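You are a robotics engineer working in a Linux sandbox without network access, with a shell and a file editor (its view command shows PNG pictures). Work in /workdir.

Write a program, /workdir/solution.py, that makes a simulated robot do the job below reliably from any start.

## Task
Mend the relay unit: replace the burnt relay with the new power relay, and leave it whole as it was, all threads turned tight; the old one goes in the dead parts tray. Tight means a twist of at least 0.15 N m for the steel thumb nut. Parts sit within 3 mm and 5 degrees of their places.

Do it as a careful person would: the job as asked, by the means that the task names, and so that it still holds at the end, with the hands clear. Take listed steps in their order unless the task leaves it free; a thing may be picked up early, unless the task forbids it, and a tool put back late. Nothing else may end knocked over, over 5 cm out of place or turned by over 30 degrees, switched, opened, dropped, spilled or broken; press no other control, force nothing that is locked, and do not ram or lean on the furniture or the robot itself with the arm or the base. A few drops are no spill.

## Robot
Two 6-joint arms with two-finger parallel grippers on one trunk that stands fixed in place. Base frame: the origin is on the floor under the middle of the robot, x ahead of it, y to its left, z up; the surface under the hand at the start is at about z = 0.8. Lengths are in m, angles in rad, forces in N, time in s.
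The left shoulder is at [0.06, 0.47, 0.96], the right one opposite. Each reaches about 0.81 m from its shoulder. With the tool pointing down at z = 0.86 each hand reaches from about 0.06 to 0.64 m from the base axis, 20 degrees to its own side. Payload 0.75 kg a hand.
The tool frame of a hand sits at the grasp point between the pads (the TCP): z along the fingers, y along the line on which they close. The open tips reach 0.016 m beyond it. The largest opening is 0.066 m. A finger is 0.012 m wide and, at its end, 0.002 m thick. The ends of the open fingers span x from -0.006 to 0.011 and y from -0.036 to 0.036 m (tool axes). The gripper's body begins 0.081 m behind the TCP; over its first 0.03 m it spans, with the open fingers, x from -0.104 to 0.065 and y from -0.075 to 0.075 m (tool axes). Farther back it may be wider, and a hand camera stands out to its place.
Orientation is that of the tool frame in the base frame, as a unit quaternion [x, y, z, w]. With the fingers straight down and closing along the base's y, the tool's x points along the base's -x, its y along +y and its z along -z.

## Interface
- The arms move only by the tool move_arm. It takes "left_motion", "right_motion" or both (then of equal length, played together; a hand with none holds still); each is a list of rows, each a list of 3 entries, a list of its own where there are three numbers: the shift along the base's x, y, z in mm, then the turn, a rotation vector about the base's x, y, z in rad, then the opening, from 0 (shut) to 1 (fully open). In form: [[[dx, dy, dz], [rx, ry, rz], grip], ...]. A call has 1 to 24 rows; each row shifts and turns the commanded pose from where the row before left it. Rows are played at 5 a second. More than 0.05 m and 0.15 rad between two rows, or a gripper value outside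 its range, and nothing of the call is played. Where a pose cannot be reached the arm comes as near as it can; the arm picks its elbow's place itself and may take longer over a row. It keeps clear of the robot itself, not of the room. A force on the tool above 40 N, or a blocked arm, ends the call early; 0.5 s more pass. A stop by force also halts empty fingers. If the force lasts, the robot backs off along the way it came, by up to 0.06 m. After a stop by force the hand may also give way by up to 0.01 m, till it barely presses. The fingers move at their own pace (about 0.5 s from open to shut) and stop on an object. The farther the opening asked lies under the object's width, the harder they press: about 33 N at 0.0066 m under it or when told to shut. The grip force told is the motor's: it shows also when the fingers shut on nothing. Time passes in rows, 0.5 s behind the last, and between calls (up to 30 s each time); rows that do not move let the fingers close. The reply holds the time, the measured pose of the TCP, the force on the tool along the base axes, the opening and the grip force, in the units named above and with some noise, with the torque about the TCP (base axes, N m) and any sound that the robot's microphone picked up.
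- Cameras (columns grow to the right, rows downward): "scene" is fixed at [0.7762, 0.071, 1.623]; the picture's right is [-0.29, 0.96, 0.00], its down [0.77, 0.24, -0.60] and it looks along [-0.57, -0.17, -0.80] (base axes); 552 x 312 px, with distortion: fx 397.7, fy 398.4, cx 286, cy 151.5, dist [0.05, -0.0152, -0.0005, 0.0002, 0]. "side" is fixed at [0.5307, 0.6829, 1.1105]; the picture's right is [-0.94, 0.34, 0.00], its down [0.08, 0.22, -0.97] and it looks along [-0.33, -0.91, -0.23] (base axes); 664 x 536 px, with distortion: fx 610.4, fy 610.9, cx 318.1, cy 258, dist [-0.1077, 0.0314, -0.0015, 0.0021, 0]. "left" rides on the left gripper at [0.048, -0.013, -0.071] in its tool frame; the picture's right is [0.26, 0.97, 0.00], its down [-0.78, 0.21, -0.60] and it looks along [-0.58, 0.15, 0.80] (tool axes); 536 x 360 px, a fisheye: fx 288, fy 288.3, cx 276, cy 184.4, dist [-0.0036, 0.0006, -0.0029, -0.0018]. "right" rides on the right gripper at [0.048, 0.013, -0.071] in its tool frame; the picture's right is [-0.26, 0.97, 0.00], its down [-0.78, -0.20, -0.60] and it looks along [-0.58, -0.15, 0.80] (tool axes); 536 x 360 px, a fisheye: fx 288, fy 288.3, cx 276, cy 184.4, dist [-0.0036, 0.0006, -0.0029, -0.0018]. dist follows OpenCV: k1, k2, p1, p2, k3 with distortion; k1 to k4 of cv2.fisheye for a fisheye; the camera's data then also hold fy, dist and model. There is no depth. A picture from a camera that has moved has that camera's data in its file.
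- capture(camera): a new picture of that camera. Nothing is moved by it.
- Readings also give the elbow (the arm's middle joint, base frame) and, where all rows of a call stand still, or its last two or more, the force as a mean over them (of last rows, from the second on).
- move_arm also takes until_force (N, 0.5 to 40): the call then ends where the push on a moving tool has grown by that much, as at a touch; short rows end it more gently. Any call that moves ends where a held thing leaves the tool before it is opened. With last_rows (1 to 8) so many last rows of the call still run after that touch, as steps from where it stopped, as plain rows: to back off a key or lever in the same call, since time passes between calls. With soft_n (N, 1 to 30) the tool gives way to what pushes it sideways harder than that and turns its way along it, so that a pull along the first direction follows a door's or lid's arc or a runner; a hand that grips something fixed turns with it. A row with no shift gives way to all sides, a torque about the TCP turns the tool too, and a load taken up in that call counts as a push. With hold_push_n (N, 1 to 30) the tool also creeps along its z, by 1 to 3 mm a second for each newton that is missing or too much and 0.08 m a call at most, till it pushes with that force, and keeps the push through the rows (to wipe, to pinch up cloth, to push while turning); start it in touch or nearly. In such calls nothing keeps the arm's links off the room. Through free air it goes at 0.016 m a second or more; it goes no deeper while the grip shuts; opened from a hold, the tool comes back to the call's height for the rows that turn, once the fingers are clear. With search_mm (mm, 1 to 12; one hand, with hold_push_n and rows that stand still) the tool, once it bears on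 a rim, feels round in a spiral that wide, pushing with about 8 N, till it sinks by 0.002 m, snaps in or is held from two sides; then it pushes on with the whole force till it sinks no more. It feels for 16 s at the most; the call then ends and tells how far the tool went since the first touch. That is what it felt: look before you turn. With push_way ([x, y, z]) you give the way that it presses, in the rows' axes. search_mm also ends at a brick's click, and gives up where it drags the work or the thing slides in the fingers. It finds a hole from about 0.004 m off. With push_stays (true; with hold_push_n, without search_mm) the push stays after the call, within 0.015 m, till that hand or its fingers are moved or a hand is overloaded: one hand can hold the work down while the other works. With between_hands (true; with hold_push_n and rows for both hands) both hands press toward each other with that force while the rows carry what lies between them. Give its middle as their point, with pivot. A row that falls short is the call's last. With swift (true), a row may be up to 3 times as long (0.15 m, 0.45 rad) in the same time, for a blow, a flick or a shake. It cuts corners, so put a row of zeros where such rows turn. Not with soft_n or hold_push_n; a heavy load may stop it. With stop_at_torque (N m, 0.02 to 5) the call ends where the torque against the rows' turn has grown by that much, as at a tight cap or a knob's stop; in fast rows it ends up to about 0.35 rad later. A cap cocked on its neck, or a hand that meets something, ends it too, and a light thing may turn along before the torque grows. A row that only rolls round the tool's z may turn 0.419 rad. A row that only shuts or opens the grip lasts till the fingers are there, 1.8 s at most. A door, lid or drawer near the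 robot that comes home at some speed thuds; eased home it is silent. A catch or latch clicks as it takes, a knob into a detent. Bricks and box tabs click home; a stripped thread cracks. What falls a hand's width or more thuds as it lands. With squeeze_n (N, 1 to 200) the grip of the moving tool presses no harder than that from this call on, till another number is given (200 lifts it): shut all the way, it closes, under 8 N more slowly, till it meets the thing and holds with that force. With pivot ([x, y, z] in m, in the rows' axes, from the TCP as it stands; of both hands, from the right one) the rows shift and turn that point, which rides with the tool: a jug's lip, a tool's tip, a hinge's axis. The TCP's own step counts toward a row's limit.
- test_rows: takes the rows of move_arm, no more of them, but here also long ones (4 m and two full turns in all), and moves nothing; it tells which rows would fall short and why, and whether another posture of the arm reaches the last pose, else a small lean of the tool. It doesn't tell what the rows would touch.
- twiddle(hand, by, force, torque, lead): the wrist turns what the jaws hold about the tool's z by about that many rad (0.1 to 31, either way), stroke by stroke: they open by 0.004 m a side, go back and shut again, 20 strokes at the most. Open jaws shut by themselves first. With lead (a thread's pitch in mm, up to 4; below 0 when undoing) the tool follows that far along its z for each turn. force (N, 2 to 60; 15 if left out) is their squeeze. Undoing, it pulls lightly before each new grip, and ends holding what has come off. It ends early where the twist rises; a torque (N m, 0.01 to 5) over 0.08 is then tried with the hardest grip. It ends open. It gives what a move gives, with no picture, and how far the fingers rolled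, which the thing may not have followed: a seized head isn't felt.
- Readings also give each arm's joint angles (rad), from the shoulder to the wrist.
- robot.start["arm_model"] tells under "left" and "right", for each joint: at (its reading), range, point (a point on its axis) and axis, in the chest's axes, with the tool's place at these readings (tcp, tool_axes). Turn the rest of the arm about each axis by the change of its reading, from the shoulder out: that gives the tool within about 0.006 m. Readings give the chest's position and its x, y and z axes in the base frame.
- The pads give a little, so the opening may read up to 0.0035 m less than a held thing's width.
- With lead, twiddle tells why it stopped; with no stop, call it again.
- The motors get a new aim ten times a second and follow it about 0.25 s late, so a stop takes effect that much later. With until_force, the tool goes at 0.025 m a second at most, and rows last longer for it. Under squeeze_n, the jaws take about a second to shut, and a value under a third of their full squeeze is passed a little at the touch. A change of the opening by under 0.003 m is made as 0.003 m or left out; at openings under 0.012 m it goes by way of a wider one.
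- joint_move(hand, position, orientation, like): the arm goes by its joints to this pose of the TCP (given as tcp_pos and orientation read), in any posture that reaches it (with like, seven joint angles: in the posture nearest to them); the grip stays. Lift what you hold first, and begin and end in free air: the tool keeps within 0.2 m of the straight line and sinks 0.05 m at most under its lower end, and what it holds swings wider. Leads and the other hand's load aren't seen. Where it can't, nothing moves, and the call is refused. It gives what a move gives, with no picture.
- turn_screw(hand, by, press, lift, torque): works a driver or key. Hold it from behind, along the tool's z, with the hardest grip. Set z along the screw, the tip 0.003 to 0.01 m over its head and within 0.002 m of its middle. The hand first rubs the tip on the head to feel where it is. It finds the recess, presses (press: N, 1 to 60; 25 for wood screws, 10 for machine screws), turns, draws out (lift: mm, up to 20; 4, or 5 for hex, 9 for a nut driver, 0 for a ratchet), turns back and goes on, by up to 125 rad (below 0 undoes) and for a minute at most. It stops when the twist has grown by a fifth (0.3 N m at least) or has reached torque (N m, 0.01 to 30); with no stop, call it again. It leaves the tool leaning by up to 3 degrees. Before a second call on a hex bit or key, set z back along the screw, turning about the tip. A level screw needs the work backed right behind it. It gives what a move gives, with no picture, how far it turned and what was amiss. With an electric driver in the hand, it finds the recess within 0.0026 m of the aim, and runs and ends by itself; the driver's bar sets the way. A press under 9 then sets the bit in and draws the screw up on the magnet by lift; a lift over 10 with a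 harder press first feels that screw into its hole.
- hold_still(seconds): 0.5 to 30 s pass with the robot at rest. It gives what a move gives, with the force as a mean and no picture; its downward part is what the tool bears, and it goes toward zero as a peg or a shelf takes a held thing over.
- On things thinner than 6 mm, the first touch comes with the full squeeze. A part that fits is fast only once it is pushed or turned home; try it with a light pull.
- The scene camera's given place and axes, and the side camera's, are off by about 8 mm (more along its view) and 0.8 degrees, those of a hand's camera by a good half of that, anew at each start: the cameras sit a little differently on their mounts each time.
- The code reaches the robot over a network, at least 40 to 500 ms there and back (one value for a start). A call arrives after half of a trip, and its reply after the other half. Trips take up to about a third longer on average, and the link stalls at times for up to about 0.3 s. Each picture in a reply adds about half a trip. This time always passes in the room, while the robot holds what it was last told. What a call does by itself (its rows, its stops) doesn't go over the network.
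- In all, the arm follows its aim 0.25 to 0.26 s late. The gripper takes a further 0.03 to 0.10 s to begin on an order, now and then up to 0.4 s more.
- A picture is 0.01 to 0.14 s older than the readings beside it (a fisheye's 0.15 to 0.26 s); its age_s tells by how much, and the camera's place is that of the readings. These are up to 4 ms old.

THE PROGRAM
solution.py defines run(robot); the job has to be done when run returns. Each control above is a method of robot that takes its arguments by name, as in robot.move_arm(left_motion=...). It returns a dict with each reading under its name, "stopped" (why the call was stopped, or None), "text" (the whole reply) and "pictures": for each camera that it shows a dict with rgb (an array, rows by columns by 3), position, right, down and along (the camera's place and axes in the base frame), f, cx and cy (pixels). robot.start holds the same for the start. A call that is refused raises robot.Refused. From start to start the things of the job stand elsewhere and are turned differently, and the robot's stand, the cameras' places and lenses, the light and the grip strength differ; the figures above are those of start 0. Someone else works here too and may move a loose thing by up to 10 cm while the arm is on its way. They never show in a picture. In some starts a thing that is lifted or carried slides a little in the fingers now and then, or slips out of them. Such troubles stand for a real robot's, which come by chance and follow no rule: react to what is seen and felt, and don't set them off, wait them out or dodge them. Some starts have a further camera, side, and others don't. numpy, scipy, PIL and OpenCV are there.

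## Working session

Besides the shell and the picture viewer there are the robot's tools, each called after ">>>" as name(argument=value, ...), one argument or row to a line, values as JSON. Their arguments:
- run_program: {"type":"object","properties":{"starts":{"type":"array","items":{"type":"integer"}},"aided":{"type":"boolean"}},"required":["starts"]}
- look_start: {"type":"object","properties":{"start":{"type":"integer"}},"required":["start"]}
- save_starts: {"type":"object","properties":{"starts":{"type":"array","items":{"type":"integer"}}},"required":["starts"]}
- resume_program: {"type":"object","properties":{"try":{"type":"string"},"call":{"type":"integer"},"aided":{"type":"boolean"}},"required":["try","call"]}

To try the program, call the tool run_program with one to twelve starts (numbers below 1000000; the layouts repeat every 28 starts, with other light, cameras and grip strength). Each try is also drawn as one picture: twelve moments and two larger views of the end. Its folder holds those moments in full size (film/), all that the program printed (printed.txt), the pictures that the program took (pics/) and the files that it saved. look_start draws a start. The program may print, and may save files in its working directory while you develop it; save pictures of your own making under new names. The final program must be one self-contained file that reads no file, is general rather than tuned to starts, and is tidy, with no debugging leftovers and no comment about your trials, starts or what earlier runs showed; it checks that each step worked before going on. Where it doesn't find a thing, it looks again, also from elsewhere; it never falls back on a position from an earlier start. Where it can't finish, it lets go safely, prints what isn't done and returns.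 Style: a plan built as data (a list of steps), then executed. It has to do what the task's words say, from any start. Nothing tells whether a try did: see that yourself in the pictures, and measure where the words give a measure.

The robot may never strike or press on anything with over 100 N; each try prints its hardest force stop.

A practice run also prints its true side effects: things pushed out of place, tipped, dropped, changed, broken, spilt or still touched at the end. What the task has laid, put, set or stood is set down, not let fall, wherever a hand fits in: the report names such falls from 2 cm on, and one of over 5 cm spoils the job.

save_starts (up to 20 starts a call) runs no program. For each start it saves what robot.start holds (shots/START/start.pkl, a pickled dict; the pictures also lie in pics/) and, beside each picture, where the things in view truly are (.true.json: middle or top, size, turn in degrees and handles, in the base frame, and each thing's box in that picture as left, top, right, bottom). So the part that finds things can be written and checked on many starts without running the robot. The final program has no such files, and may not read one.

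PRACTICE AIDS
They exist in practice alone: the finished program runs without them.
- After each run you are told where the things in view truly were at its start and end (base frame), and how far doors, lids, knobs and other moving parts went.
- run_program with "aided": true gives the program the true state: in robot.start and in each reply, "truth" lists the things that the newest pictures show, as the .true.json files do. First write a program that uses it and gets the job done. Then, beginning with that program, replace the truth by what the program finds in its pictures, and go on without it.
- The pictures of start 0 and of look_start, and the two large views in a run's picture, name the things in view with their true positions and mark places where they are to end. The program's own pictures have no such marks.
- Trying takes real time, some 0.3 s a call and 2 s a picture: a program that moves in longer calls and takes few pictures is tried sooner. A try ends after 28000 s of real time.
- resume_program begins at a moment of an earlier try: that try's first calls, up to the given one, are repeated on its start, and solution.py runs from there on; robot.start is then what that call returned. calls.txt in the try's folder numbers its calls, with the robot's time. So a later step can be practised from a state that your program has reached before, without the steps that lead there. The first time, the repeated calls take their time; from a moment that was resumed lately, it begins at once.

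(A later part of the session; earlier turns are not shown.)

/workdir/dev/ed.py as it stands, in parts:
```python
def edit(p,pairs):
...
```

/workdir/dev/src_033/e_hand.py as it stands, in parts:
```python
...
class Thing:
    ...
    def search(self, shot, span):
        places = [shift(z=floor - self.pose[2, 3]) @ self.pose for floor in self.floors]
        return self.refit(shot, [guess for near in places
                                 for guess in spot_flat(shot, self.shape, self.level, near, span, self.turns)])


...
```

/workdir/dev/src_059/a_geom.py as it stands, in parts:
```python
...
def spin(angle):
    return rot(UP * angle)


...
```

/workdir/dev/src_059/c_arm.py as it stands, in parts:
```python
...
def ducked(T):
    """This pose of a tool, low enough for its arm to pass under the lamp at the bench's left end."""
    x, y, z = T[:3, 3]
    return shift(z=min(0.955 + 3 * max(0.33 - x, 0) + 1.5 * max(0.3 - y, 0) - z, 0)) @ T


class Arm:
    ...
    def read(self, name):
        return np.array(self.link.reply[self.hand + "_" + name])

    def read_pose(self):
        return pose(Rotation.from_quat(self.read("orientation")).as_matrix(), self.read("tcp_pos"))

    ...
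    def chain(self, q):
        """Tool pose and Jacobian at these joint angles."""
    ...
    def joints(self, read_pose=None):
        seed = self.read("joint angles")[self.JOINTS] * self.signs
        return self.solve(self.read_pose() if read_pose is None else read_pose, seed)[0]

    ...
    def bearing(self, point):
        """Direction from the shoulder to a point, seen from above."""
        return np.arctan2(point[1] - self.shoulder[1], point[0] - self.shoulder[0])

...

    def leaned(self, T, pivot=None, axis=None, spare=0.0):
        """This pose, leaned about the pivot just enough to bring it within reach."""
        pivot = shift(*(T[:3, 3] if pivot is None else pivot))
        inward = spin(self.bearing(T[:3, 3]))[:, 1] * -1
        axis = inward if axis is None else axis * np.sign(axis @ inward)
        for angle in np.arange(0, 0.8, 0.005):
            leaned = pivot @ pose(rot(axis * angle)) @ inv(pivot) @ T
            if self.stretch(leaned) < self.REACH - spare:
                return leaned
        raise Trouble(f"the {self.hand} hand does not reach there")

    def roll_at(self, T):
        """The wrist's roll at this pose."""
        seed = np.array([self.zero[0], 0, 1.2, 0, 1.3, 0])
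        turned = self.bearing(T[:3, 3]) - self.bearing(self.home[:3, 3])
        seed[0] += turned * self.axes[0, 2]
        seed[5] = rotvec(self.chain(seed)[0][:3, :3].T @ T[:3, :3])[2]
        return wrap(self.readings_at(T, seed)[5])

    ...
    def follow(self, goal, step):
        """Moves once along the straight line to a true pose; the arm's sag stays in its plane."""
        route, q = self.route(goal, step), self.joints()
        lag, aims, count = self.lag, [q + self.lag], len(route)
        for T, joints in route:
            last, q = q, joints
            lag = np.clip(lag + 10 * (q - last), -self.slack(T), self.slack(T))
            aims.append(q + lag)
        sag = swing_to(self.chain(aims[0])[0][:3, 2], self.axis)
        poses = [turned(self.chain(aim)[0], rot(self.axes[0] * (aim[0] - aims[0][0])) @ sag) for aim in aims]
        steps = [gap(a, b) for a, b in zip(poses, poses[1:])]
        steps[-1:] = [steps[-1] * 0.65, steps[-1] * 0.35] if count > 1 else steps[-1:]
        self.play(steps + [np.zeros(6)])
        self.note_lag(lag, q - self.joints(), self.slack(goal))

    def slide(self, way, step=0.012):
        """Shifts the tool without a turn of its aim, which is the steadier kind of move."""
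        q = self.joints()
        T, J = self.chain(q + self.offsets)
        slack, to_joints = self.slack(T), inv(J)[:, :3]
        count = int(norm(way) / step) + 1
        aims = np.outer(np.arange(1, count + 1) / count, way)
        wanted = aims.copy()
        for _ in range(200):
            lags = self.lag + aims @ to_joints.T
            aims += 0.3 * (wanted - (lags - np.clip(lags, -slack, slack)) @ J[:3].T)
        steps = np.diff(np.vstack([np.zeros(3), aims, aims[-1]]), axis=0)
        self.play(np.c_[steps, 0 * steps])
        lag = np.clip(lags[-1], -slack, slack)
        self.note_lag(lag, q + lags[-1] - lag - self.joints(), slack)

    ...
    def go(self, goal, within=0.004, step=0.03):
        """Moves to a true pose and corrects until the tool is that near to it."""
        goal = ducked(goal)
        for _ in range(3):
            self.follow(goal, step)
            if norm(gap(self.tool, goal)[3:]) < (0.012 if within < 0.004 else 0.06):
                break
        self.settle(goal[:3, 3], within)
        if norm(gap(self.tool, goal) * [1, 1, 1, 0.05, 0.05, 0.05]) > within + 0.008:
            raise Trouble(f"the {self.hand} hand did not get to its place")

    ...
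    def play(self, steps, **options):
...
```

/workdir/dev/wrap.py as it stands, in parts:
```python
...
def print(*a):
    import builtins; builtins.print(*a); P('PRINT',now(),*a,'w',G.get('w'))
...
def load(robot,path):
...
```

```bash
cd /workdir && ls runs/059_start223/film; sed -n '628,700p' runs/059_start223/calls.txt | awk '{printf "%s:%s:%s  ",$1,$2,$4}'; echo; python3 - <<'E'
import json,glob,numpy as np
for f in sorted(glob.glob('/workdir/runs/059_start223/pics/[67]*_right.json'))[-12:]:
    d=json.load(open(f)); print(f[-14:],d['position'],np.round(d['along'],2),np.round(d['right'],2))
E
python3 - <<'E'
import cv2,glob,numpy as np
fs=sorted(glob.glob('/workdir/runs/059_start223/film/*'))
print(fs)
E
```

```text
00_0s.png
01_30s.png
02_86s.png
03_120s.png
04_171s.png
05_273s.png
06_378s.png
07_583s.png
08_684s.png
09_801s.png
10_990s.png
11_1105s.png
628:1026.9:move_arm  629:1028.5:move_arm  630:1030.6:move_arm  631:1032.9:move_arm  632:1034.7:hold_still  633:1035.7:move_arm  634:1036.8:move_arm  635:1037.8:move_arm  636:1038.8:move_arm  637:1039.8:move_arm  638:1040.8:move_arm  639:1041.9:move_arm  640:1042.9:move_arm  641:1043.9:move_arm  642:1044.9:move_arm  643:1046.0:move_arm  644:1047.0:move_arm  645:1048.0:move_arm  646:1049.0:move_arm  647:1050.1:move_arm  648:1051.1:move_arm  649:1052.1:move_arm  650:1053.2:move_arm  651:1054.3:move_arm  652:1055.4:move_arm  653:1056.4:move_arm  654:1057.4:move_arm  655:1058.4:move_arm  656:1059.5:move_arm  657:1060.5:move_arm  658:1061.5:move_arm  659:1062.6:move_arm  660:1063.6:move_arm  661:1064.6:move_arm  662:1065.6:move_arm  663:1066.7:move_arm  664:1067.7:move_arm  665:1068.7:move_arm  666:1069.8:move_arm  667:1070.8:move_arm  668:1071.8:move_arm  669:1072.8:move_arm  670:1073.9:move_arm  671:1074.9:move_arm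  672:1076.0:move_arm  673:1077.0:move_arm  674:1078.0:move_arm  675:1079.1:move_arm  676:1080.1:move_arm  677:1081.1:move_arm  678:1082.2:move_arm  679:1083.2:move_arm  680:1084.2:move_arm  681:1085.2:move_arm  682:1086.3:move_arm  683:1087.3:move_arm  684:1088.3:move_arm  685:1089.3:move_arm  686:1090.4:move_arm  687:1091.4:move_arm  688:1092.4:move_arm  689:1093.4:move_arm  690:1094.5:move_arm  691:1095.5:move_arm  692:1096.5:move_arm  693:1097.5:move_arm  694:1098.6:move_arm  695:1099.6:move_arm  696:1100.6:move_arm  697:1101.6:move_arm  698:1102.7:move_arm  699:1103.7:move_arm  700:1104.7:move_arm  
639_right.json [0.3382, -0.0289, 0.993] [ 0.43  0.4  -0.81] [-0.7   0.72 -0.02]
643_right.json [0.2915, -0.0973, 1.0425] [ 0.44  0.41 -0.8 ] [-0.69  0.72 -0.01]
646_right.json [0.4132, -0.1105, 1.0385] [-0.05  0.58 -0.81] [-1.   -0.09 -0.01]
649_right.json [0.4612, -0.0371, 1.0357] [-0.39  0.44 -0.81] [-0.51 -0.84 -0.21]
652_right.json [0.2386, 0.0143, 1.0417] [ 0.6  -0.08 -0.8 ] [ 0.11  0.99 -0.01]
655_right.json [0.3203, 0.0802, 1.0389] [ 0.4  -0.36 -0.84] [0.85 0.48 0.2 ]
659_right.json [0.3432, -0.0791, 1.0414] [ 0.3   0.5  -0.81] [-0.87  0.5  -0.02]
662_right.json [0.4761, 0.0316, 1.044] [-0.33  0.18 -0.92] [ 0.27 -0.92 -0.28]
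665_right.json [0.4673, -0.1187, 1.0493] [-0.28  0.51 -0.81] [-0.87 -0.49 -0.01]
668_right.json [0.3479, -0.032, 1.0141] [ 0.36  0.53 -0.77] [-0.84  0.54 -0.02]
672_right.json [0.3486, -0.0275, 0.9848] [ 0.34  0.5  -0.8 ] [-0.86  0.5  -0.05]
['/workdir/runs/059_start223/film/00_0s.png', '/workdir/runs/059_start223/film/01_30s.png', '/workdir/runs/059_start223/film/02_86s.png', '/workdir/runs/059_start223/film/03_120s.png', '/workdir/runs/059_start223/film/04_171s.png', '/workdir/runs/059_start223/film/05_273s.png', '/workdir/runs/059_start223/film/06_378s.png', '/workdir/runs/059_start223/film/07_583s.png', '/workdir/runs/059_start223/film/08_684s.png', '/workdir/runs/059_start223/film/09_801s.png', '/workdir/runs/059_start223/film/10_990s.png', '/workdir/runs/059_start223/film/11_1105s.png']
```

```bash
cd /workdir && grep -n capture runs/059_start223/calls.txt | tail -4; sed -n '596,632p' runs/059_start223/calls.txt | awk '{printf "%s:%s:%s  ",$1,$2,$4}'; ls runs/059_start223/pics | tail -3; python3 - <<'E'
import cv2,numpy as np
ims=[cv2.imread(f'/workdir/runs/059_start223/film/{n}.png') for n in ('10_990s','11_1105s')]
print(ims[0].shape)
ims=[cv2.resize((255*(i/255.)**0.55).astype(np.uint8)[:260,120:440],None,fx=2.2,fy=2.2,interpolation=cv2.INTER_CUBIC) for i in ims]
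cv2.imwrite('/workdir/v/a.png',np.hstack(ims))
E
```

```text
607:607 998.9 s capture
610:610 1004.2 s capture
613:613 1010.2 s capture
617:617 1014.9 s capture
596:978.2:move_arm  597:979.5:hold_still  598:979.9:capture  599:983.0:move_arm  600:984.3:hold_still  601:984.6:capture  602:990.5:move_arm  603:991.8:hold_still  604:992.1:capture  605:997.3:move_arm  606:998.6:hold_still  607:998.9:capture  608:1002.6:move_arm  609:1003.9:hold_still  610:1004.2:capture  611:1008.5:move_arm  612:1009.9:hold_still  613:1010.2:capture  614:1012.0:move_arm  615:1013.3:move_arm  616:1014.6:hold_still  617:1014.9:capture  618:1016.4:move_arm  619:1017.4:move_arm  620:1018.4:move_arm  621:1019.5:move_arm  622:1020.5:move_arm  623:1021.5:move_arm  624:1022.5:move_arm  625:1023.8:move_arm  626:1024.8:move_arm  627:1025.8:move_arm  628:1026.9:move_arm  629:1028.5:move_arm  630:1030.6:move_arm  631:1032.9:move_arm  632:1034.7:hold_still  668_right.png
672_right.json
672_right.png
(400, 640, 3)
```

View /workdir/v/a.png

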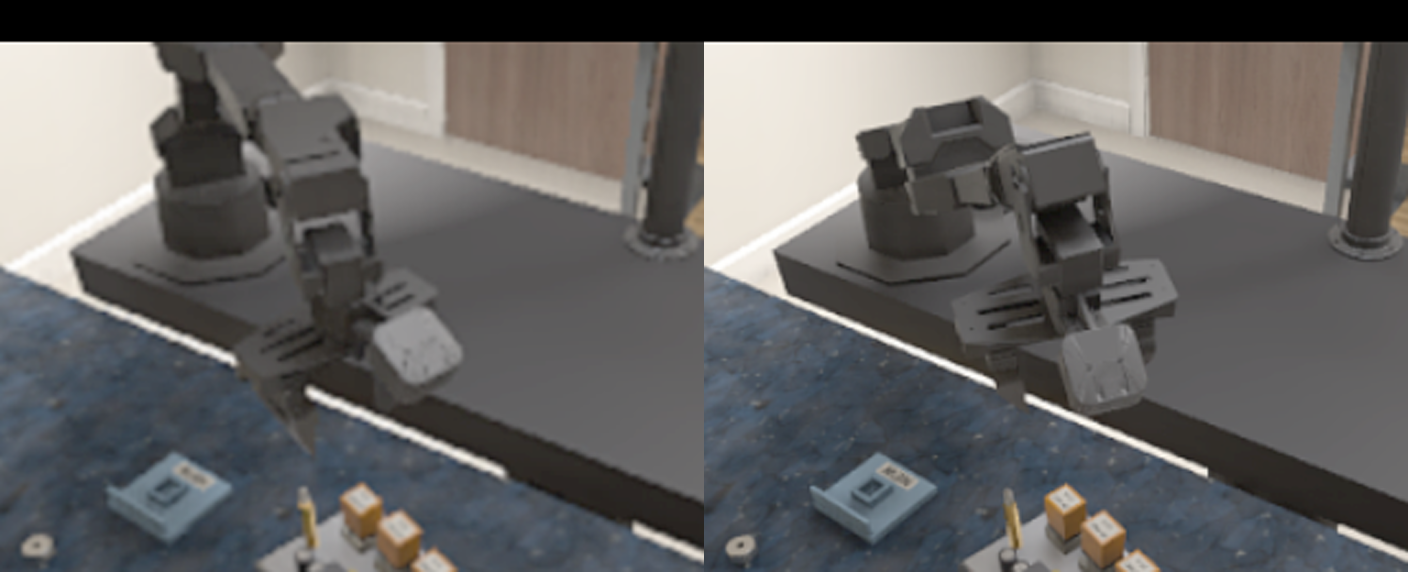

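```bash
cd /workdir && cat > solution.py <<'E'
import numpy as np
def show(t,r): print(t, {k:r[k] for k in r if k.startswith('right') and k not in('right_grip_force',)}, r.get('stopped'))
def run(robot):
    show('at',robot.start)
E
python3 - <<'E'
import pickle,numpy as np
s=pickle.load(open('/workdir/shots/27/start.pkl','rb'))
m=s['arm_model']['right']
for k in m: print(k, np.round(np.array(m[k],float),3).tolist())
E
```

```text
at [0.908, 0.294, 0.0, 1.288, 0.001, 1.582, 0.903]
range [[-3.054, 3.054], [-1.815, 1.222], [0.0, 0.0], [0.035, 3.107], [-3.054, 3.054], [-1.833, 2.199], [-3.054, 3.054]]
point [[0.06, -0.47, -0.048], [0.06, -0.47, 0.0], [0.06, -0.47, 0.0], [0.149, -0.356, 0.27], [0.272, -0.199, 0.268], [0.333, -0.12, 0.266], [0.332, -0.122, 0.162]]
axis [[0.0, 0.0, 1.0], [-0.788, 0.615, 0.0], [0.0, 0.0, 0.0], [-0.788, 0.615, 0.0], [0.615, 0.788, -0.011], [-0.788, 0.615, 0.001], [-0.014, -0.017, -1.0]]
slides [0.0, 0.0, 0.0, 0.0, 0.0, 0.0, 0.0]
tcp [0.33, -0.124, 0.067]
tool_axes [[-1.0, -0.004, 0.013], [-0.004, 1.0, -0.017], [-0.013, -0.017, -1.0]]
```

>>> resume_program(
  try="059_start223",
  call=628,
  aided=true,
)

```text
start 223: the program ran to its end; ended at 1027 s after 0 calls; force stops 0; side effects: none; picture: runs/060_start223/film.png
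truly, at the start (base frame, m): relay unit middle [0.405, 0.0, 0.849], turned -108.0 degrees; unit cover middle [0.405, 0.0, 0.864], turned -108.0 degrees; power relay middle [0.38, -0.169, 0.814], turned -89.0 degrees; steel thumb nut middle [0.439, 0.063, 0.892], turned -108.0 degrees; steel thumb nut middle [0.394, -0.07, 0.892], turned -108.0 degrees; dead parts tray top [0.406, 0.22, 0.804], turned -117.0 degrees; dead parts tray middle [0.406, 0.22, 0.812], turned -117.0 degrees; relay holder middle [0.398, -0.235, 0.814], turned -95.0 degrees; jumper board middle [0.567, 0.117, 0.811], turned -73.0 degrees; edge connector adapter middle [0.55, 0.051, 0.804], turned -95.0 degrees; chip tester power switch middle [0.567, 0.444, 0.845], slid to 0.0 (shut 0.0, open 0.012); printer port bracket middle [0.627, 0.128, 0.813], turned -82.0 degrees; clear relay middle [0.598, 0.042, 0.812], turned -83.0 degrees; 20-pin memory chip marked 006 middle [0.554, 0.0, 0.805], turned -102.0 degrees; 20-pin memory chip marked 005 middle [0.564, -0.001, 0.805], turned -112.0 degrees; 16-pin memory chip middle [0.578, -0.004, 0.805], turned -98.0 degrees
truly, at the end (base frame, m): relay unit middle [0.404, 0.0, 0.849], turned -108.0 degrees; unit cover middle [0.394, -0.787, 0.84], turned -91.0 degrees; power relay middle [0.392, 0.054, 0.855], turned -108.0 degrees; power relay middle [0.377, 0.01, 0.862], turned -108.0 degrees; power relay middle [0.362, -0.037, 0.855], turned -108.0 degrees; steel thumb nut middle [0.453, 0.397, 0.807], turned -27.0 degrees; steel thumb nut middle [0.507, -0.287, 0.807], turned -99.0 degrees; burnt relay middle [0.407, 0.225, 0.816], turned -128.0 degrees; dead parts tray top [0.406, 0.22, 0.804], turned -117.0 degrees; 20-pin memory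 chip marked 006 middle [0.554, 0.0, 0.805], turned -102.0 degrees; edge connector adapter middle [0.55, 0.051, 0.804], turned -95.0 degrees; 20-pin memory chip marked 005 middle [0.564, -0.001, 0.805], turned -112.0 degrees; 16-pin memory chip middle [0.578, -0.004, 0.805], turned -98.0 degrees; dead parts tray middle [0.406, 0.22, 0.812], turned -117.0 degrees; jumper board middle [0.567, 0.117, 0.811], turned -73.0 degrees; clear relay middle [0.598, 0.042, 0.812], turned -83.0 degrees
truly, parts that move: chip tester power switch slides from 0 (shut) to 12 (open) mm: 0 at the start, 0 to 0 on the way, 0 at the end; cell tester load key slides from 0 (shut) to 2 (open) mm: -0 at the start, -0 to -0 on the way, -0 at the end; cell contact slider slides from 0 (shut) to 7 (open) mm: 0 at the start, 0 to 0 on the way, 0 at the end; chip tester test key slides from 0 (shut) to 2 (open) mm: -0 at the start, -0 to -0 on the way, -0 at the end; test socket lid turns from 0 (shut) to 105 (open) degrees: -0 at the start, -0 to -0 on the way, -0 at the end
at {'right_tcp_pos': [0.3767, 0.0135, 0.9014], 'right_orientation': [-0.599, 0.8, -0.031, -0.018], 'right_force': [-0.9, -1.5, 0.6], 'right_wrist_torque': [0.08, -0.07, -0.08], 'right_gripper_width': 0.0429, 'right_joint angles': [1.007, 1.131, 0.0, 0.215, -0.047, 1.852, -0.291], 'right_elbow': [0.2191, -0.2189, 1.0339], 'right hand out of reach, approached as far as the arm can': 'row 1 (row 1: the arm is stretched; short by 0.008 m and 0.0 rad)', "right joints allow a turn about the tool's z of": [3.316, -2.618]} None
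```

```bash
cd /workdir && python3 - <<'E'
exec(open('dev/ed.py').read())
edit('src/c_arm.py',[
('''    def leaned(self, T, pivot=None, axis=None, spare=0.0):
''','''    def lean_axis(self, T):
        """A turn of the tool about this axis brings the wrist nearer to the shoulder."""
        return -spin(self.bearing(T[:3, 3]))[:, 1]

    def leaned(self, T, pivot=None, axis=None, spare=0.0):
'''),
('''        inward = spin(self.bearing(T[:3, 3]))[:, 1] * -1
        axis = inward if axis is None else axis * np.sign(axis @ inward)
''','''        axis = self.lean_axis(T) if axis is None else axis * np.sign(axis @ self.lean_axis(T))
'''),
('''    def roll_at(self, T):
''','''    def bend(self):
        """Leans the tool till the elbow is bent: a straight arm cannot be steered."""
        for _ in range(20):
            if self.read("joint angles")[3] < 0.24:
                self.play([np.r_[0, 0, 0, self.lean_axis(self.read_pose()) * 0.02], np.zeros(6)])

    def roll_at(self, T):
'''),
('''        route, q = self.route(goal, step), self.joints()
''','''        self.bend()
        route, q = self.route(goal, step), self.joints()
'''),
('''        q = self.joints()
        T, J = self.chain(q + self.offsets)
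''','''        self.bend()
        q = self.joints()
        T, J = self.chain(q + self.offsets)
'''),
('''        goal = ducked(goal)
        for _ in range(3):
''','''        goal = self.leaned(ducked(goal), spare=-0.001)
        for _ in range(3):
'''),
])
E
python3 - <<'E'
import glob,re
for run in ('047','048','049','050','051','052','053','054'):
    out=[]
    for f in sorted(glob.glob(f'/workdir/runs/{run}_start*/log.txt')):
        u=None; ys=[]
        for l in open(f):
            m=re.search(r'relay unit OK.*T\[\S+ \S+ \S+ y(\S+)',l)
            if m: u=float(m.group(1))
            m=re.search(r'proud \S+ thumb nut.*T\[\S+ \S+ \S+ y(\S+)',l)
            if m: ys.append(int((float(m.group(1))-u+180)%360-180))
        if ys: out.append(f.split('start')[1].split('/')[0]+str(ys).replace(' ',''))
    print(run,' '.join(out))
E
```

```text
047 1[10,-34] 11[-1,19] 17[4,21] 22[11,167] 24[5,-8] 25[21,-9] 26[9,4] 5[9,6] 7[19,9]
048 
049 
050 
051 112[3,-53] 113[11,-3] 114[12,-1] 115[-1,9] 116[-5,32] 117[11,7] 118[17,14] 119[24,-151] 120[8,19] 121[-46,-1] 122[9,-12] 123[1,11]
052 
053 124[15,6] 125[11,1] 126[6,19] 127[9,14] 128[6,-3] 129[-36,14] 130[8,18] 131[19,83] 132[6,0] 133[11,136] 134[14,-114] 135[14,5]
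054 133[-29,-23,-23] 19[-31,-31,-25] 21[-22,-22,-47] 22[-25,-25,-26]
```

```bash
cd /workdir; cat src/c_arm.py; cat mk.sh; cat dev/wrap.py; cat dev/x.py
```

```text
# ---------------------------------------------------------------- arms

def ducked(T):
    """This pose of a tool, low enough for its arm to pass under the lamp at the bench's left end."""
    x, y, z = T[:3, 3]
    return shift(z=min(0.955 + 3 * max(0.33 - x, 0) + 1.5 * max(0.3 - y, 0) - z, 0)) @ T


class Arm:
    """One arm, moved by true poses: joint offsets and friction are made up for."""

    JOINTS = [0, 1, 3, 4, 5, 6]
    HAND, REACH = 0.2, 0.598
    SLACK = np.array([4.0, 0.0, 8.0, 3.6, 3.2, 4.0]) * 1e-3

    def __init__(self, link, hand):
        self.link, self.hand = link, hand
        start = link.reply
        model = start["arm_model"][hand]
        chest = np.array(start["chest position"])
        self.home = pose(rot(rotvec(np.array(model["tool_axes"]).T)), model["tcp"] + chest)
        self.points = np.array(model["point"])[self.JOINTS] + chest
        axes = unit(np.array(model["axis"])[self.JOINTS])
        self.signs = np.r_[np.ones(5), np.sign(axes[5] @ self.home[:3, 2])]
        self.axes = axes * self.signs[:, None]
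        self.zero = np.array(model["at"])[self.JOINTS] * self.signs
        self.shoulder = self.points[1]
        self.offsets, self.bias = np.zeros(6), np.eye(4)
        self.lag = np.zeros(6)
        self.grip = 1.0
        self.axis = -UP
        self.read_mount = inv(self.read_pose()) @ camera_pose(start["pictures"][hand])
        self.mount = self.read_mount.copy()

    def read(self, name):
        return np.array(self.link.reply[self.hand + "_" + name])

    def read_pose(self):
        return pose(Rotation.from_quat(self.read("orientation")).as_matrix(), self.read("tcp_pos"))

    @property
    def width(self):
        return float(self.read("gripper_width"))

    def chain(self, q):
        """Tool pose and Jacobian at these joint angles."""
        T, points, axes = np.eye(4), np.zeros((6, 3)), np.zeros((6, 3))
        for j, R in enumerate(rot(self.axes * (q - self.zero)[:, None])):
            points[j], axes[j] = apply(T, self.points[j]), T[:3, :3] @ self.axes[j]
            T = T @ pose(R, self.points[j] - R @ self.points[j])
        T = T @ self.home
        return T, np.c_[np.cross(axes, T[:3, 3] - points), axes].T

    def solve(self, T, q):
        """Joint angles near q for a tool pose, and what they fall short by."""
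        for _ in range(40):
            now, J = self.chain(q)
            error = gap(now, T)
            if np.abs(error).max() < 1e-5:
                break
            step = np.linalg.solve(J.T @ J + 1e-5 * np.eye(6), J.T @ error)
            q = q + step * min(1.0, 0.4 / np.abs(step).max())
        return q, np.abs(error).max()

    def joints(self, read_pose=None):
        seed = self.read("joint angles")[self.JOINTS] * self.signs
        return self.solve(self.read_pose() if read_pose is None else read_pose, seed)[0]

    def tool_at(self, q):
        """The tool's true pose at these joint readings."""
        return self.bias @ self.chain(q + self.offsets)[0]

    def readings_at(self, T, q):
        """The joint readings, near q, at which the tool truly has this pose."""
        return self.solve(inv(self.bias) @ T, q + self.offsets)[0] - self.offsets

    @property
    def tool(self):
        return self.tool_at(self.joints())

    def slack(self, T):
        """Half the dead band of each joint; the shoulder's grows with its load."""
        slack = self.SLACK.copy()
        slack[1] = 0.0013 + 0.0215 * norm((T[:3, 3] - self.shoulder)[:2])
        return slack

    def bearing(self, point):
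        """Direction from the shoulder to a point, seen from above."""
        return np.arctan2(point[1] - self.shoulder[1], point[0] - self.shoulder[0])

    def distance(self, T):
        """How far a pose is from the shoulder, seen from above."""
        return norm(T[:2, 3] - self.shoulder[:2])

    def reaches(self, point):
        """Whether the hand can work over this point of the bench."""
        return self.distance(shift(*point)) < 0.66 and point[0] > 0.215

    def stretch(self, T):
        """How far the wrist is from the shoulder at this pose."""
        return norm(apply(inv(self.bias) @ T, [0, 0, -self.HAND]) - self.shoulder)

    def lean_axis(self, T):
        """A turn of the tool about this axis brings the wrist nearer to the shoulder."""
        return -spin(self.bearing(T[:3, 3]))[:, 1]

    def leaned(self, T, pivot=None, axis=None, spare=0.0):
        """This pose, leaned about the pivot just enough to bring it within reach."""
        pivot = shift(*(T[:3, 3] if pivot is None else pivot))
        axis = self.lean_axis(T) if axis is None else axis * np.sign(axis @ self.lean_axis(T))
        for angle in np.arange(0, 0.8, 0.005):
            leaned = pivot @ pose(rot(axis * angle)) @ inv(pivot) @ T
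            if self.stretch(leaned) < self.REACH - spare:
                return leaned
        raise Trouble(f"the {self.hand} hand does not reach there")

    def bend(self):
        """Leans the tool till the elbow is bent: a straight arm cannot be steered."""
        for _ in range(20):
            if self.read("joint angles")[3] < 0.24:
                self.play([np.r_[0, 0, 0, self.lean_axis(self.read_pose()) * 0.02], np.zeros(6)])

    def roll_at(self, T):
        """The wrist's roll at this pose."""
        seed = np.array([self.zero[0], 0, 1.2, 0, 1.3, 0])
        turned = self.bearing(T[:3, 3]) - self.bearing(self.home[:3, 3])
        seed[0] += turned * self.axes[0, 2]
        seed[5] = rotvec(self.chain(seed)[0][:3, :3].T @ T[:3, :3])[2]
        return wrap(self.readings_at(T, seed)[5])

    def route(self, goal, step, detour=0.0):
        """Poses and joint readings along the straight line, unwinding the wrist if need be."""
        q, start = self.joints(), self.tool
        way, swing = goal[:3, 3] - start[:3, 3], swing_to(start[:3, 2], goal[:3, 2])
        roll = rotvec((rot(swing) @ start[:3, :3]).T @ goal[:3, :3])[2] + detour
        count = int(max(norm(way) / step, np.hypot(norm(swing), roll) / 0.125)) + 1
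        route = []
        for share in np.arange(1, count + 1) / count:
            T = ducked(moved(start, np.r_[way, swing] * share) @ pose(spin(roll * share)))
            q = self.readings_at(T, q)
            route.append((T, q))
        if abs(q[5]) > np.pi and not detour:
            return self.route(goal, step, wrap(q[5]) - q[5])
        return route

    def follow(self, goal, step):
        """Moves once along the straight line to a true pose; the arm's sag stays in its plane."""
        self.bend()
        route, q = self.route(goal, step), self.joints()
        lag, aims, count = self.lag, [q + self.lag], len(route)
        for T, joints in route:
            last, q = q, joints
            lag = np.clip(lag + 10 * (q - last), -self.slack(T), self.slack(T))
            aims.append(q + lag)
        sag = swing_to(self.chain(aims[0])[0][:3, 2], self.axis)
        poses = [turned(self.chain(aim)[0], rot(self.axes[0] * (aim[0] - aims[0][0])) @ sag) for aim in aims]
        steps = [gap(a, b) for a, b in zip(poses, poses[1:])]
        steps[-1:] = [steps[-1] * 0.65, steps[-1] * 0.35] if count > 1 else steps[-1:]
        self.play(steps + [np.zeros(6)])
        self.note_lag(lag, q - self.joints(), self.slack(goal))

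    def slide(self, way, step=0.012):
        """Shifts the tool without a turn of its aim, which is the steadier kind of move."""
        self.bend()
        q = self.joints()
        T, J = self.chain(q + self.offsets)
        slack, to_joints = self.slack(T), inv(J)[:, :3]
        count = int(norm(way) / step) + 1
        aims = np.outer(np.arange(1, count + 1) / count, way)
        wanted = aims.copy()
        for _ in range(200):
            lags = self.lag + aims @ to_joints.T
            aims += 0.3 * (wanted - (lags - np.clip(lags, -slack, slack)) @ J[:3].T)
        steps = np.diff(np.vstack([np.zeros(3), aims, aims[-1]]), axis=0)
        self.play(np.c_[steps, 0 * steps])
        lag = np.clip(lags[-1], -slack, slack)
        self.note_lag(lag, q + lags[-1] - lag - self.joints(), slack)

    def note_lag(self, lag, short, slack):
        """Keeps where each joint rests in its dead band; one that was dragged is at the edge."""
        dragged = np.abs(lag) > 0.99 * slack
        self.lag = np.clip(lag + np.where(dragged, 0.2, 1.0) * short, -slack, slack)

    def go(self, goal, within=0.004, step=0.03):
        """Moves to a true pose and corrects until the tool is that near to it."""
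        goal = self.leaned(ducked(goal), spare=-0.001)
        for _ in range(3):
            self.follow(goal, step)
            if norm(gap(self.tool, goal)[3:]) < (0.012 if within < 0.004 else 0.06):
                break
        self.settle(goal[:3, 3], within)
        if norm(gap(self.tool, goal) * [1, 1, 1, 0.05, 0.05, 0.05]) > within + 0.008:
            raise Trouble(f"the {self.hand} hand did not get to its place")

    def settle(self, point, within):
        for _ in range(10):
            way = point - self.tool[:3, 3]
            if norm(way * [1, 1, 0.5]) < within or norm(self.read("force")) > 25:
                break
            self.slide(way)

    def creep(self, way, stride, force):
        """Shifts the tool stride by stride, up or down; tells whether it got there unhindered."""
        start, along = self.tool[:3, 3], unit(way)
        for _ in range(int((2 * norm(way) + 0.04) / stride)):
            before = self.tool[:3, 3]
            rest = (start + way - before) @ along
            if rest < 0.0007:
                return True
            asked = min(rest, stride)
            self.slide(along * asked + 0.7 * (start + way - before - along * rest), 0.005)
            push = -self.read("force")[2] * np.sign(along[2]) - force
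            if push > 8 or push > 0 and (self.tool[:3, 3] - before) @ along < 0.5 * asked:
                break
        return False

    def press(self, *forces):
        """Bears on something firm with each of these forces in turn, then takes the strain out of the arm."""
        start, asked = self.read_pose(), np.zeros(6)
        for force in forces:
            for _ in range(14):
                excess = self.read("force") - UP * force
                if norm(excess * [0.5, 0.5, 1]) < 2 or not -0.012 < gap(start, self.read_pose())[2] < 0.001:
                    break
                step = np.r_[np.clip(excess / [4000, 4000, 2500], -0.005, 0.005), 0, 0, 0]
                self.play([step, np.zeros(6)])
                asked += step
        for _ in range(3):
            step = gap(start, self.read_pose()) - asked
            self.play([step / 2, step / 2, np.zeros(6)])
            asked += step

    def feel_in(self, force):
        """Presses the load on the rim where it has caught, and feels round till it sinks."""
        self.play(np.zeros((3, 6)), hold_push_n=force, search_mm=3, push_way=[0, 0, -1])
        self.lag = np.zeros(6)

    def set_grip(self, width):
        self.grip = float(np.clip(width / 0.066, 0, 1))
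        self.play(np.zeros((2, 6)))

    def shoot(self, masked=True):
        """A picture of the hand's camera, with its true place and the fingers masked."""
        shot = Picture(self.link.robot.capture(camera=self.hand)["pictures"][self.hand])
        shot.joints = self.joints(shot.pose @ inv(self.read_mount))
        shot.width = self.width
        return self.place(shot) if masked else shot

    def place(self, shot):
        shot.pose = self.tool_at(shot.joints) @ self.mount
        shot.hidden = finger_mask(shot, self.mount, shot.width, 3)
        shot.balance(shot.smooth[~grown(~shot.hidden, 12)])
        return shot

    def rolls(self, angle, rise=0.0, pace=0.4):
        """Steps that roll the wrist alone, by this angle about the tool's z."""
        count = int(abs(angle) / pace) + 1
        return [np.r_[UP * rise, self.axis * angle] / count] * count

    def wind(self, *angles):
        """Rolls the wrist to each of these angles in turn."""
        self.play([step for turn in np.diff([self.joints()[5], *angles]) for step in self.rolls(turn)])

    def find_axis(self, end):
        """Rolls half a turn, up to this wrist angle, to learn the axis of the commanded pose."""
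        self.wind(end - np.sign(end) * np.pi)
        before = self.read_pose()[:3, 2]
        self.play(self.rolls(np.sign(end) * np.pi))
        self.axis = unit(self.axis + (self.read_pose()[:3, 2] - before) / 2)

    def play(self, steps, **options):
        rows = []
        for step in steps:
            turn = 0.41 if norm(np.cross(step[3:], self.axis)) < 1e-6 else 0.145
            parts = int(max(norm(step[:3]) / 0.048, norm(step[3:]) / turn)) + 1
            rows += [[(step[:3] / parts / MM).tolist(), (step[3:] / parts).tolist(), self.grip]] * parts
            self.axis = rot(step[3:]) @ self.axis
        for first in range(0, len(rows), 24):
            motion = {self.hand + "_motion": rows[first:first + 24]}
            reply = self.link.call("move_arm", **motion, **options)
            if reply["stopped"]:
                self.axis = self.read_pose()[:3, 2]
                break
        return reply


class Link:
    """The line to the robot; it keeps the newest readings."""

    def __init__(self, robot):
        self.robot, self.reply = robot, robot.start

    def call(self, control, **arguments):
        self.reply = getattr(self.robot, control)(**arguments)
        return self.reply

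    def overview(self, camera):
        """A picture of a fixed camera, balanced on the robot's grey plinth."""
        picture = Picture(self.robot.capture(camera=camera)["pictures"][camera])
        plinth = picture.pixels(np.mgrid[0.02:0.18:9j, -0.35:0.35:30j, 0.83:0.83:1j].reshape(3, -1).T)
        picture.balance(picture.colours(plinth[picture.inside(plinth)]))
        return picture
#!/bin/bash
cd /workdir; cat src/[a-y]_*.py dev/dbg.py "$@" > solution.py; python3 -m py_compile solution.py

# ---- development wrapper
import traceback,time as _time
class Proxy:
    def __init__(s,robot,n=0): s.r=robot; s.start=robot.start; s.Refused=robot.Refused; s.n=n; s.truth={}; s.t=robot.start.get('time',0)
    def __getattr__(s,name):
        def f(**k):
            try: r=getattr(s.r,name)(**k)
            except s.Refused as e: P('   REFUSED',name,e); s.n+=1; raise
            s.n+=1; s.t=r.get('time',s.t)
            if name=='capture':
                s.seen=[t for t in r.get('truth',[]) if 'centre' in t]
            else:
                x=extra(r)
                x=[y[:130] for y in x if not y.startswith(('truth','stops so far'))]
                if x and x!=s.__dict__.get('last'): P('   !! #%d t%.0f'%(s.n,s.t),x)
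                s.last=x
            return r
        return f
G={'k':0,'job':None}
def tru(name,near=None):
    T=[t for t in getattr(G['job'].link.robot,'seen',[]) if name in t['name']]
    if near is not None: T=sorted(T,key=lambda t:norm(np.array(t['centre'][:2])-near[:2]))[:1]
    return ' '.join('T[%s y%s t%s]'%(' '.join('%.0f'%(c*1000) for c in t['centre']),t['yaw'],t['tilt']) for t in T)
NAMES={'relay unit':'relay unit','dead parts tray':'tray','cover':'unit cover','thumb nut':'nut','new relay':'power relay','burnt relay':'burnt','relay holder':'holder'}
def mm(v): return '['+' '.join('%.1f'%x for x in np.ravel(v)*1000)+']'
def patch(cls,name,after=None,before=None):
    old=getattr(cls,name)
    def new(self,*a,**k):
        c=before(self,*a,**k) if before else None
        r=old(self,*a,**k)
        if after: after(self,r,c,*a,**k)
        return r
    setattr(cls,name,new)
def now(): r=G['job'].link.robot; return '#%d t%.0f'%(r.n,r.t)
def _shot(s,r,c,*a,**k):
    G['k']+=1; r.k=G['k']; G['shot']=r
def _keep(r):
    d=dict(r.__dict__); d.pop('smooth'); d['hidden']=np.packbits(d['hidden']); keep('p%03d'%r.k,d=d)
patch(Arm,'shoot',_shot)
def _look(s,r,c):
    r.mount=s.mount; r.hold=s.hold if s.load else None; _keep(r)
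    if s.load: P('   look p%03d'%r.k,s.load.name,'dhold',mm(gap(c,s.hold)),'hold',mm(s.hold[:3,3]),'fit %.2f/%d'%G.get('fit',(0,0)),tru(NAMES[s.load.name],s.tool[:3,3]))
patch(Hand,'look',_look,lambda s:s.hold)
_bf=best_fit
def best_fit(*a,**k):
    f=_bf(*a,**k); G['fit']=(f.score,f.count); G['last']=f; return f
def _refit(s,r,c,shot,guesses):
    P('   see p%03d'%shot.k,s.name,'OK' if r else 'FAIL','%.2f/%d'%G['fit'],'d',c is not None and mm(gap(c,G['last'].pose)),'at',mm(G['last'].pose[:3,3]),'%.1f'%np.degrees(heading(G['last'].pose)),tru(NAMES[s.name],G['last'].pose[:3,3]))
    shot.fit=G['last'].pose; shot.guess=c; shot.shape=(s.shape.points,s.shape.ways,s.shape.solids); _keep(shot)
patch(Thing,'refit',_refit,lambda s,*a:s.pose)
def _creep(s,r,c,way,stride,force): P('   creep',s.hand[0],mm(way),r,'went',mm(s.tool[:3,3]-c),'F',s.read('force'),now())
patch(Arm,'creep',_creep,lambda s,*a:s.tool[:3,3])
def _go(s,r,c,goal,within=0.004,step=0):
    e=gap(s.tool,goal)
    if norm(e[:3])>within*1.6+0.0004 or norm(e[3:])>(0.02 if within<0.004 else 0.07): P('   go off',s.hand[0],within,mm(e),now())
patch(Arm,'go',_go)
patch(Arm,'find_axis',lambda s,r,c,end:P('   axis changed by',mm(s.axis-c),'sag',mm(s.axis-s.read_pose()[:3,2]),'tool z',mm(s.tool[:3,2])),lambda s,e:s.axis.copy())
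patch(Hand,'grasp',lambda s,r,c,t:P('  grasp',s.hand,t.name,'w',s.width,'f',s.read('grip_force'),'hold',mm(s.hold[:3,3]),'moved',mm(s.tool[:3,3]-c),now()),lambda s,t:s.tool[:3,3])
patch(Arm,'set_grip',lambda s,r,c,w:w==0 and G.__setitem__('w',s.width))
patch(Hand,'release',lambda s,r,c,*a:P('  release',s.hand,c.name,mm(c.pose[:3,3]),'z',mm(c.pose[:3,2]),now()),lambda s,*a:s.load)
patch(Job,'stroke',lambda s,r,c,nut,angle,*a,**k:P('   stroke %.1f %.2f'%(nut.rise*1000,angle),r,'to %.2f'%(nut.hand.joints()[5]+angle/2),'err',mm(nut.hand.tool[:3,3]-s.aim_at_nut(nut,nut.rise)),now()),lambda s,nut,*a,**k:nut.hand.joints()[5])
patch(Job,'misfit',lambda s,r,c,h,t,p,*a:P('  proud p%03d'%G['k'],t.name,mm(r),'%.2f/%d'%G['fit'],tru(NAMES[t.name],p()[:3,3])))
patch(Job,'find_relay',lambda s,r,c,h,t:P('  relay p%03d'%G['k'],t.name,t.fitted,mm(apply(t.pose,[0,0,0.0225])),'axis',t.pose[:3,2],'head %.0f'%np.degrees(heading(t.pose)),'merit %.2f'%G['merit'],tru(NAMES[t.name],t.pose[:3,3]),now()))
_ft=fit_tumbled
def fit_tumbled(shots,shape,turns,ground,*a):
    r=_ft(shots,shape,turns,ground,*a)
    if len(turns)==528: return r
    nut=len(turns)==len(NUT_TURNS); name='thumb nut' if nut else 'cover'
    P('   sight p%03d'%G['k'],name,'%.2f/%d'%(r.score,r.count),'contrast %.2f'%steel_contrast(shots,apply(r.pose,shape.points)),mm(apply(r.pose,[0,0,0.0075 if nut else 0.064])),'tilt %.0f'%np.degrees(np.arccos(r.pose[2,2])),'head %.0f'%np.degrees(heading(r.pose)),tru(NAMES[name],r.pose[:3,3]),now())
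    shot=G['shot']; shot.fit=r.pose; shot.shape=(shape.points,shape.ways,shape.solids); shot.ground=ground; _keep(shot); return r
def _lf(s,r,c,h,t,*a):
    r.truths=getattr(s.link.robot,'seen',[]); r.unit=s.unit.pose; r.last=t.pose; _keep(r)
patch(Job,'look_for',_lf)
patch(Job,'best_grip',lambda s,r,c,h,t:P('  best grip z',r[:3,2],'y',r[:3,1],'crowd %.0f'%(1000*s.crowding(t,r)),'roll %.1f'%h.roll_at(r)))
patch(Job,'free_place',lambda s,r,c,h,t,*a:P('  place',t.name,h.hand,mm(r[:2])))
patch(Job,'tip_up',None,lambda s,*a:P('  tip up'))
patch(Arm,'feel_in',lambda s,r,c,f:P('   feel_in went',mm(s.tool[:3,3]-c),now()),lambda s,f:s.tool[:3,3])
patch(Job,'survey',lambda s,r,c,h,a:P('  cal',h.hand,np.degrees(h.offsets),mm(r[:3,3]),'%.1f'%np.degrees(heading(r)),tru('relay unit'),now()))
patch(Job,'find_burnt',lambda s,r,c:P('  socket',s.socket,tru('burnt')))
patch(Job,'line_up',lambda s,r,c,h,p,*a:P('  lined',mm(gap(h.carried,p())),now()))
patch(Job,'seat',lambda s,r,c,h,p,*a:P('  seated',mm(gap(p,h.carried)),now()))
PLAN=[(e[0],getattr(Job,e[1].__name__ if e[1].__name__!='new' else 0),*e[2:]) for e in PLAN]
def _m(f):
    def g(*a):
        r=f(*a); G['merit']=r[1]; P('   match',[v.k for v in a[0]],'%.2f'%r[1]); return r
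    return g
match_new,match_burnt=_m(match_new),_m(match_burnt)
def print(*a):
    import builtins; builtins.print(*a); P('PRINT',now(),*a,'w',G.get('w'))
def dump(job,name):
    r,job.link.robot,rep,job.link.reply=job.link.robot,None,job.link.reply,None
    def st(o): return {k:v for k,v in o.__dict__.items() if k not in('link',)}
    things=[job.unit,job.tray,job.cover,*job.nuts,job.relay,job.burnt,job.holder]
    d=dict(n=r.n,k=G['k'],hands=[{**st(h),'load':things.index(h.load) if h.load else None} for h in job.hands],
           things=[{k:(v.hand if k=='hand' and v else v) for k,v in st(t).items() if k in('pose','fitted','stud','hand','spot','lost','rise')} for t in things],
           bench=st(job.bench),rest={k:v for k,v in st(job).items() if isinstance(v,(np.ndarray,int,float,type(None)))},start={k:r.start[k] for k in r.start if k!='pictures'},cams={c:{k:v for k,v in p.items() if k!='rgb'} for c,p in r.start['pictures'].items()})
    job.link.robot,job.link.reply=r,rep; keep(name,**d)
def load(robot,path):
    d=pickle.load(open(path,'rb')); p=Proxy(robot,d['n']); G['k']=d['k']; reply=robot.start; p.start={**d['start'],'pictures':d['cams']}
    job=Job(p); job.link.reply=reply; things=[job.unit,job.tray,job.cover,*job.nuts,job.relay,job.burnt,job.holder]
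    for h,s in zip(job.hands,d['hands']): h.__dict__.update({**s,'load':None if s['load'] is None else things[s['load']]})
    for t,s in zip(things,d['things']):
        t.__dict__.update(s)
        if s.get('hand'): t.hand=job.hands[HANDS.index(s['hand'])]
    job.bench.__dict__.update(d['bench']); job.__dict__.update(d['rest']); job.mark(job.cover,job.cover.fitted)
    if 'spare' in d['rest']: job.cover.spot=pose(spin(-np.pi/2),job.spare-UP*0.024); job.unit.fitted=job.tray.fitted=False; job.old=1
    return job
RESUME=None; STOP=99; DROPS={}; SEED=0
_play=Arm.play
def _dropping(s,steps,**o):
    if s.load and G.get('drop') is not None and not o and not (s.load.fitted and s.load.name!='cover'):
        for i,st in enumerate(steps):
            G['drop']-=norm(st[:3])
            if G['drop']<0:
                G['drop']=None; w=s.width
                if i: _play(s,steps[:i])
                s.grip=(w+0.008)/0.066; _play(s,list(steps[i:i+1])+[np.zeros(6)]*3); s.grip=0.0
                P('INJECTED DROP',s.load.name,mm(s.carried[:3,3]),now()); return _play(s,np.zeros((4,6)))
    return _play(s,steps,**o)
Arm.play=_dropping
def run(robot):
    first=RESUME[1] if RESUME else 0
    job=G['job']=load(robot,'/workdir/runs/%s/c%02d.pkl'%RESUME) if RESUME else Job(Proxy(robot))
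    first+=getattr(job,'old',0); G['rng']=np.random.default_rng(int(abs(robot.start['right_tcp_pos'][0])*1e4)+SEED)
    try:
        for index,entry in enumerate(PLAN[:STOP]):
            if index<first: continue
            G['drop']=G['rng'].uniform(*DROPS[index]) if index in DROPS else None
            dump(job,'c%02d'%index); P('STEP',index,entry[0],now())
            if not attempt(job,*entry):
                job.let_go(); print('Not done:',entry[0]); return
        dump(job,'c%02d'%min(STOP,len(PLAN))); print('Done',now())
    except Exception as e: P(traceback.format_exc()); print('CRASH',repr(e)[:100])
patch(Arm,'press',lambda s,r,c,*f:P('   press',f,'went',mm(gap(c[0],s.tool)),'F',s.read('force'),'calls',G['job'].link.robot.n-c[1],now()),lambda s,*f:(s.tool,G['job'].link.robot.n))
patch(Arm,'set_grip',lambda s,r,c,w:c[1] and w>0.01 and norm(gap(c[0],s.tool)[:3])>0.0025 and P('   sprang',mm(gap(c[0],s.tool))),lambda s,w:(s.tool,s.grip==0))
def nut_yaw(job,nut):
    S=getattr(job.link.robot,'seen',[]); p=job.stud(nut,0.09)[:3,3]
    n=[t for t in S if 'nut' in t['name'] and norm(np.array(t['centre'][:2])-p[:2])<0.03]; u=[t for t in S if t['name'] in('relay unit','unit cover')]
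    return '%.0f'%-wrap(n[0]['yaw']-u[0]['yaw'],360) if n and u else '?'
patch(Job,'stroke',lambda s,r,c,nut,*a,**k:P('   from yaw',nut_yaw(s,nut)))
patch(Job,'misfit',lambda s,r,c,h,t,*a:isinstance(t,Nut) and P('   from yaw',nut_yaw(s,t)))
```

```bash
cd /workdir; diff dev/src_059/c_arm.py src/c_arm.py; for f in src/*.py; do cmp $f dev/src_059/$(basename $f); done; ls runs | tail -30
```

```text
103a104,107
>     def lean_axis(self, T):
>         """A turn of the tool about this axis brings the wrist nearer to the shoulder."""
>         return -spin(self.bearing(T[:3, 3]))[:, 1]
> 
107,108c111
<         inward = spin(self.bearing(T[:3, 3]))[:, 1] * -1
<         axis = inward if axis is None else axis * np.sign(axis @ inward)
---
>         axis = self.lean_axis(T) if axis is None else axis * np.sign(axis @ self.lean_axis(T))
114a118,123
>     def bend(self):
>         """Leans the tool till the elbow is bent: a straight arm cannot be steered."""
>         for _ in range(20):
>             if self.read("joint angles")[3] < 0.24:
>                 self.play([np.r_[0, 0, 0, self.lean_axis(self.read_pose()) * 0.02], np.zeros(6)])
> 
139a149
>         self.bend()
154a165
>         self.bend()
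176c187
<         goal = ducked(goal)
---
>         goal = self.leaned(ducked(goal), spare=-0.001)
src/c_arm.py dev/src_059/c_arm.py differ: byte 4204, line 104
056_start208
056_start209
056_start210
056_start211
057_start209
058_start125
058_start153
058_start202
058_start203
058_start209
058_start41
058_start57
058_start60
058_start63
058_start64
058_start69
058_start97
059_start212
059_start213
059_start214
059_start215
059_start216
059_start217
059_start218
059_start219
059_start220
059_start221
059_start222
059_start223
060_start223
```

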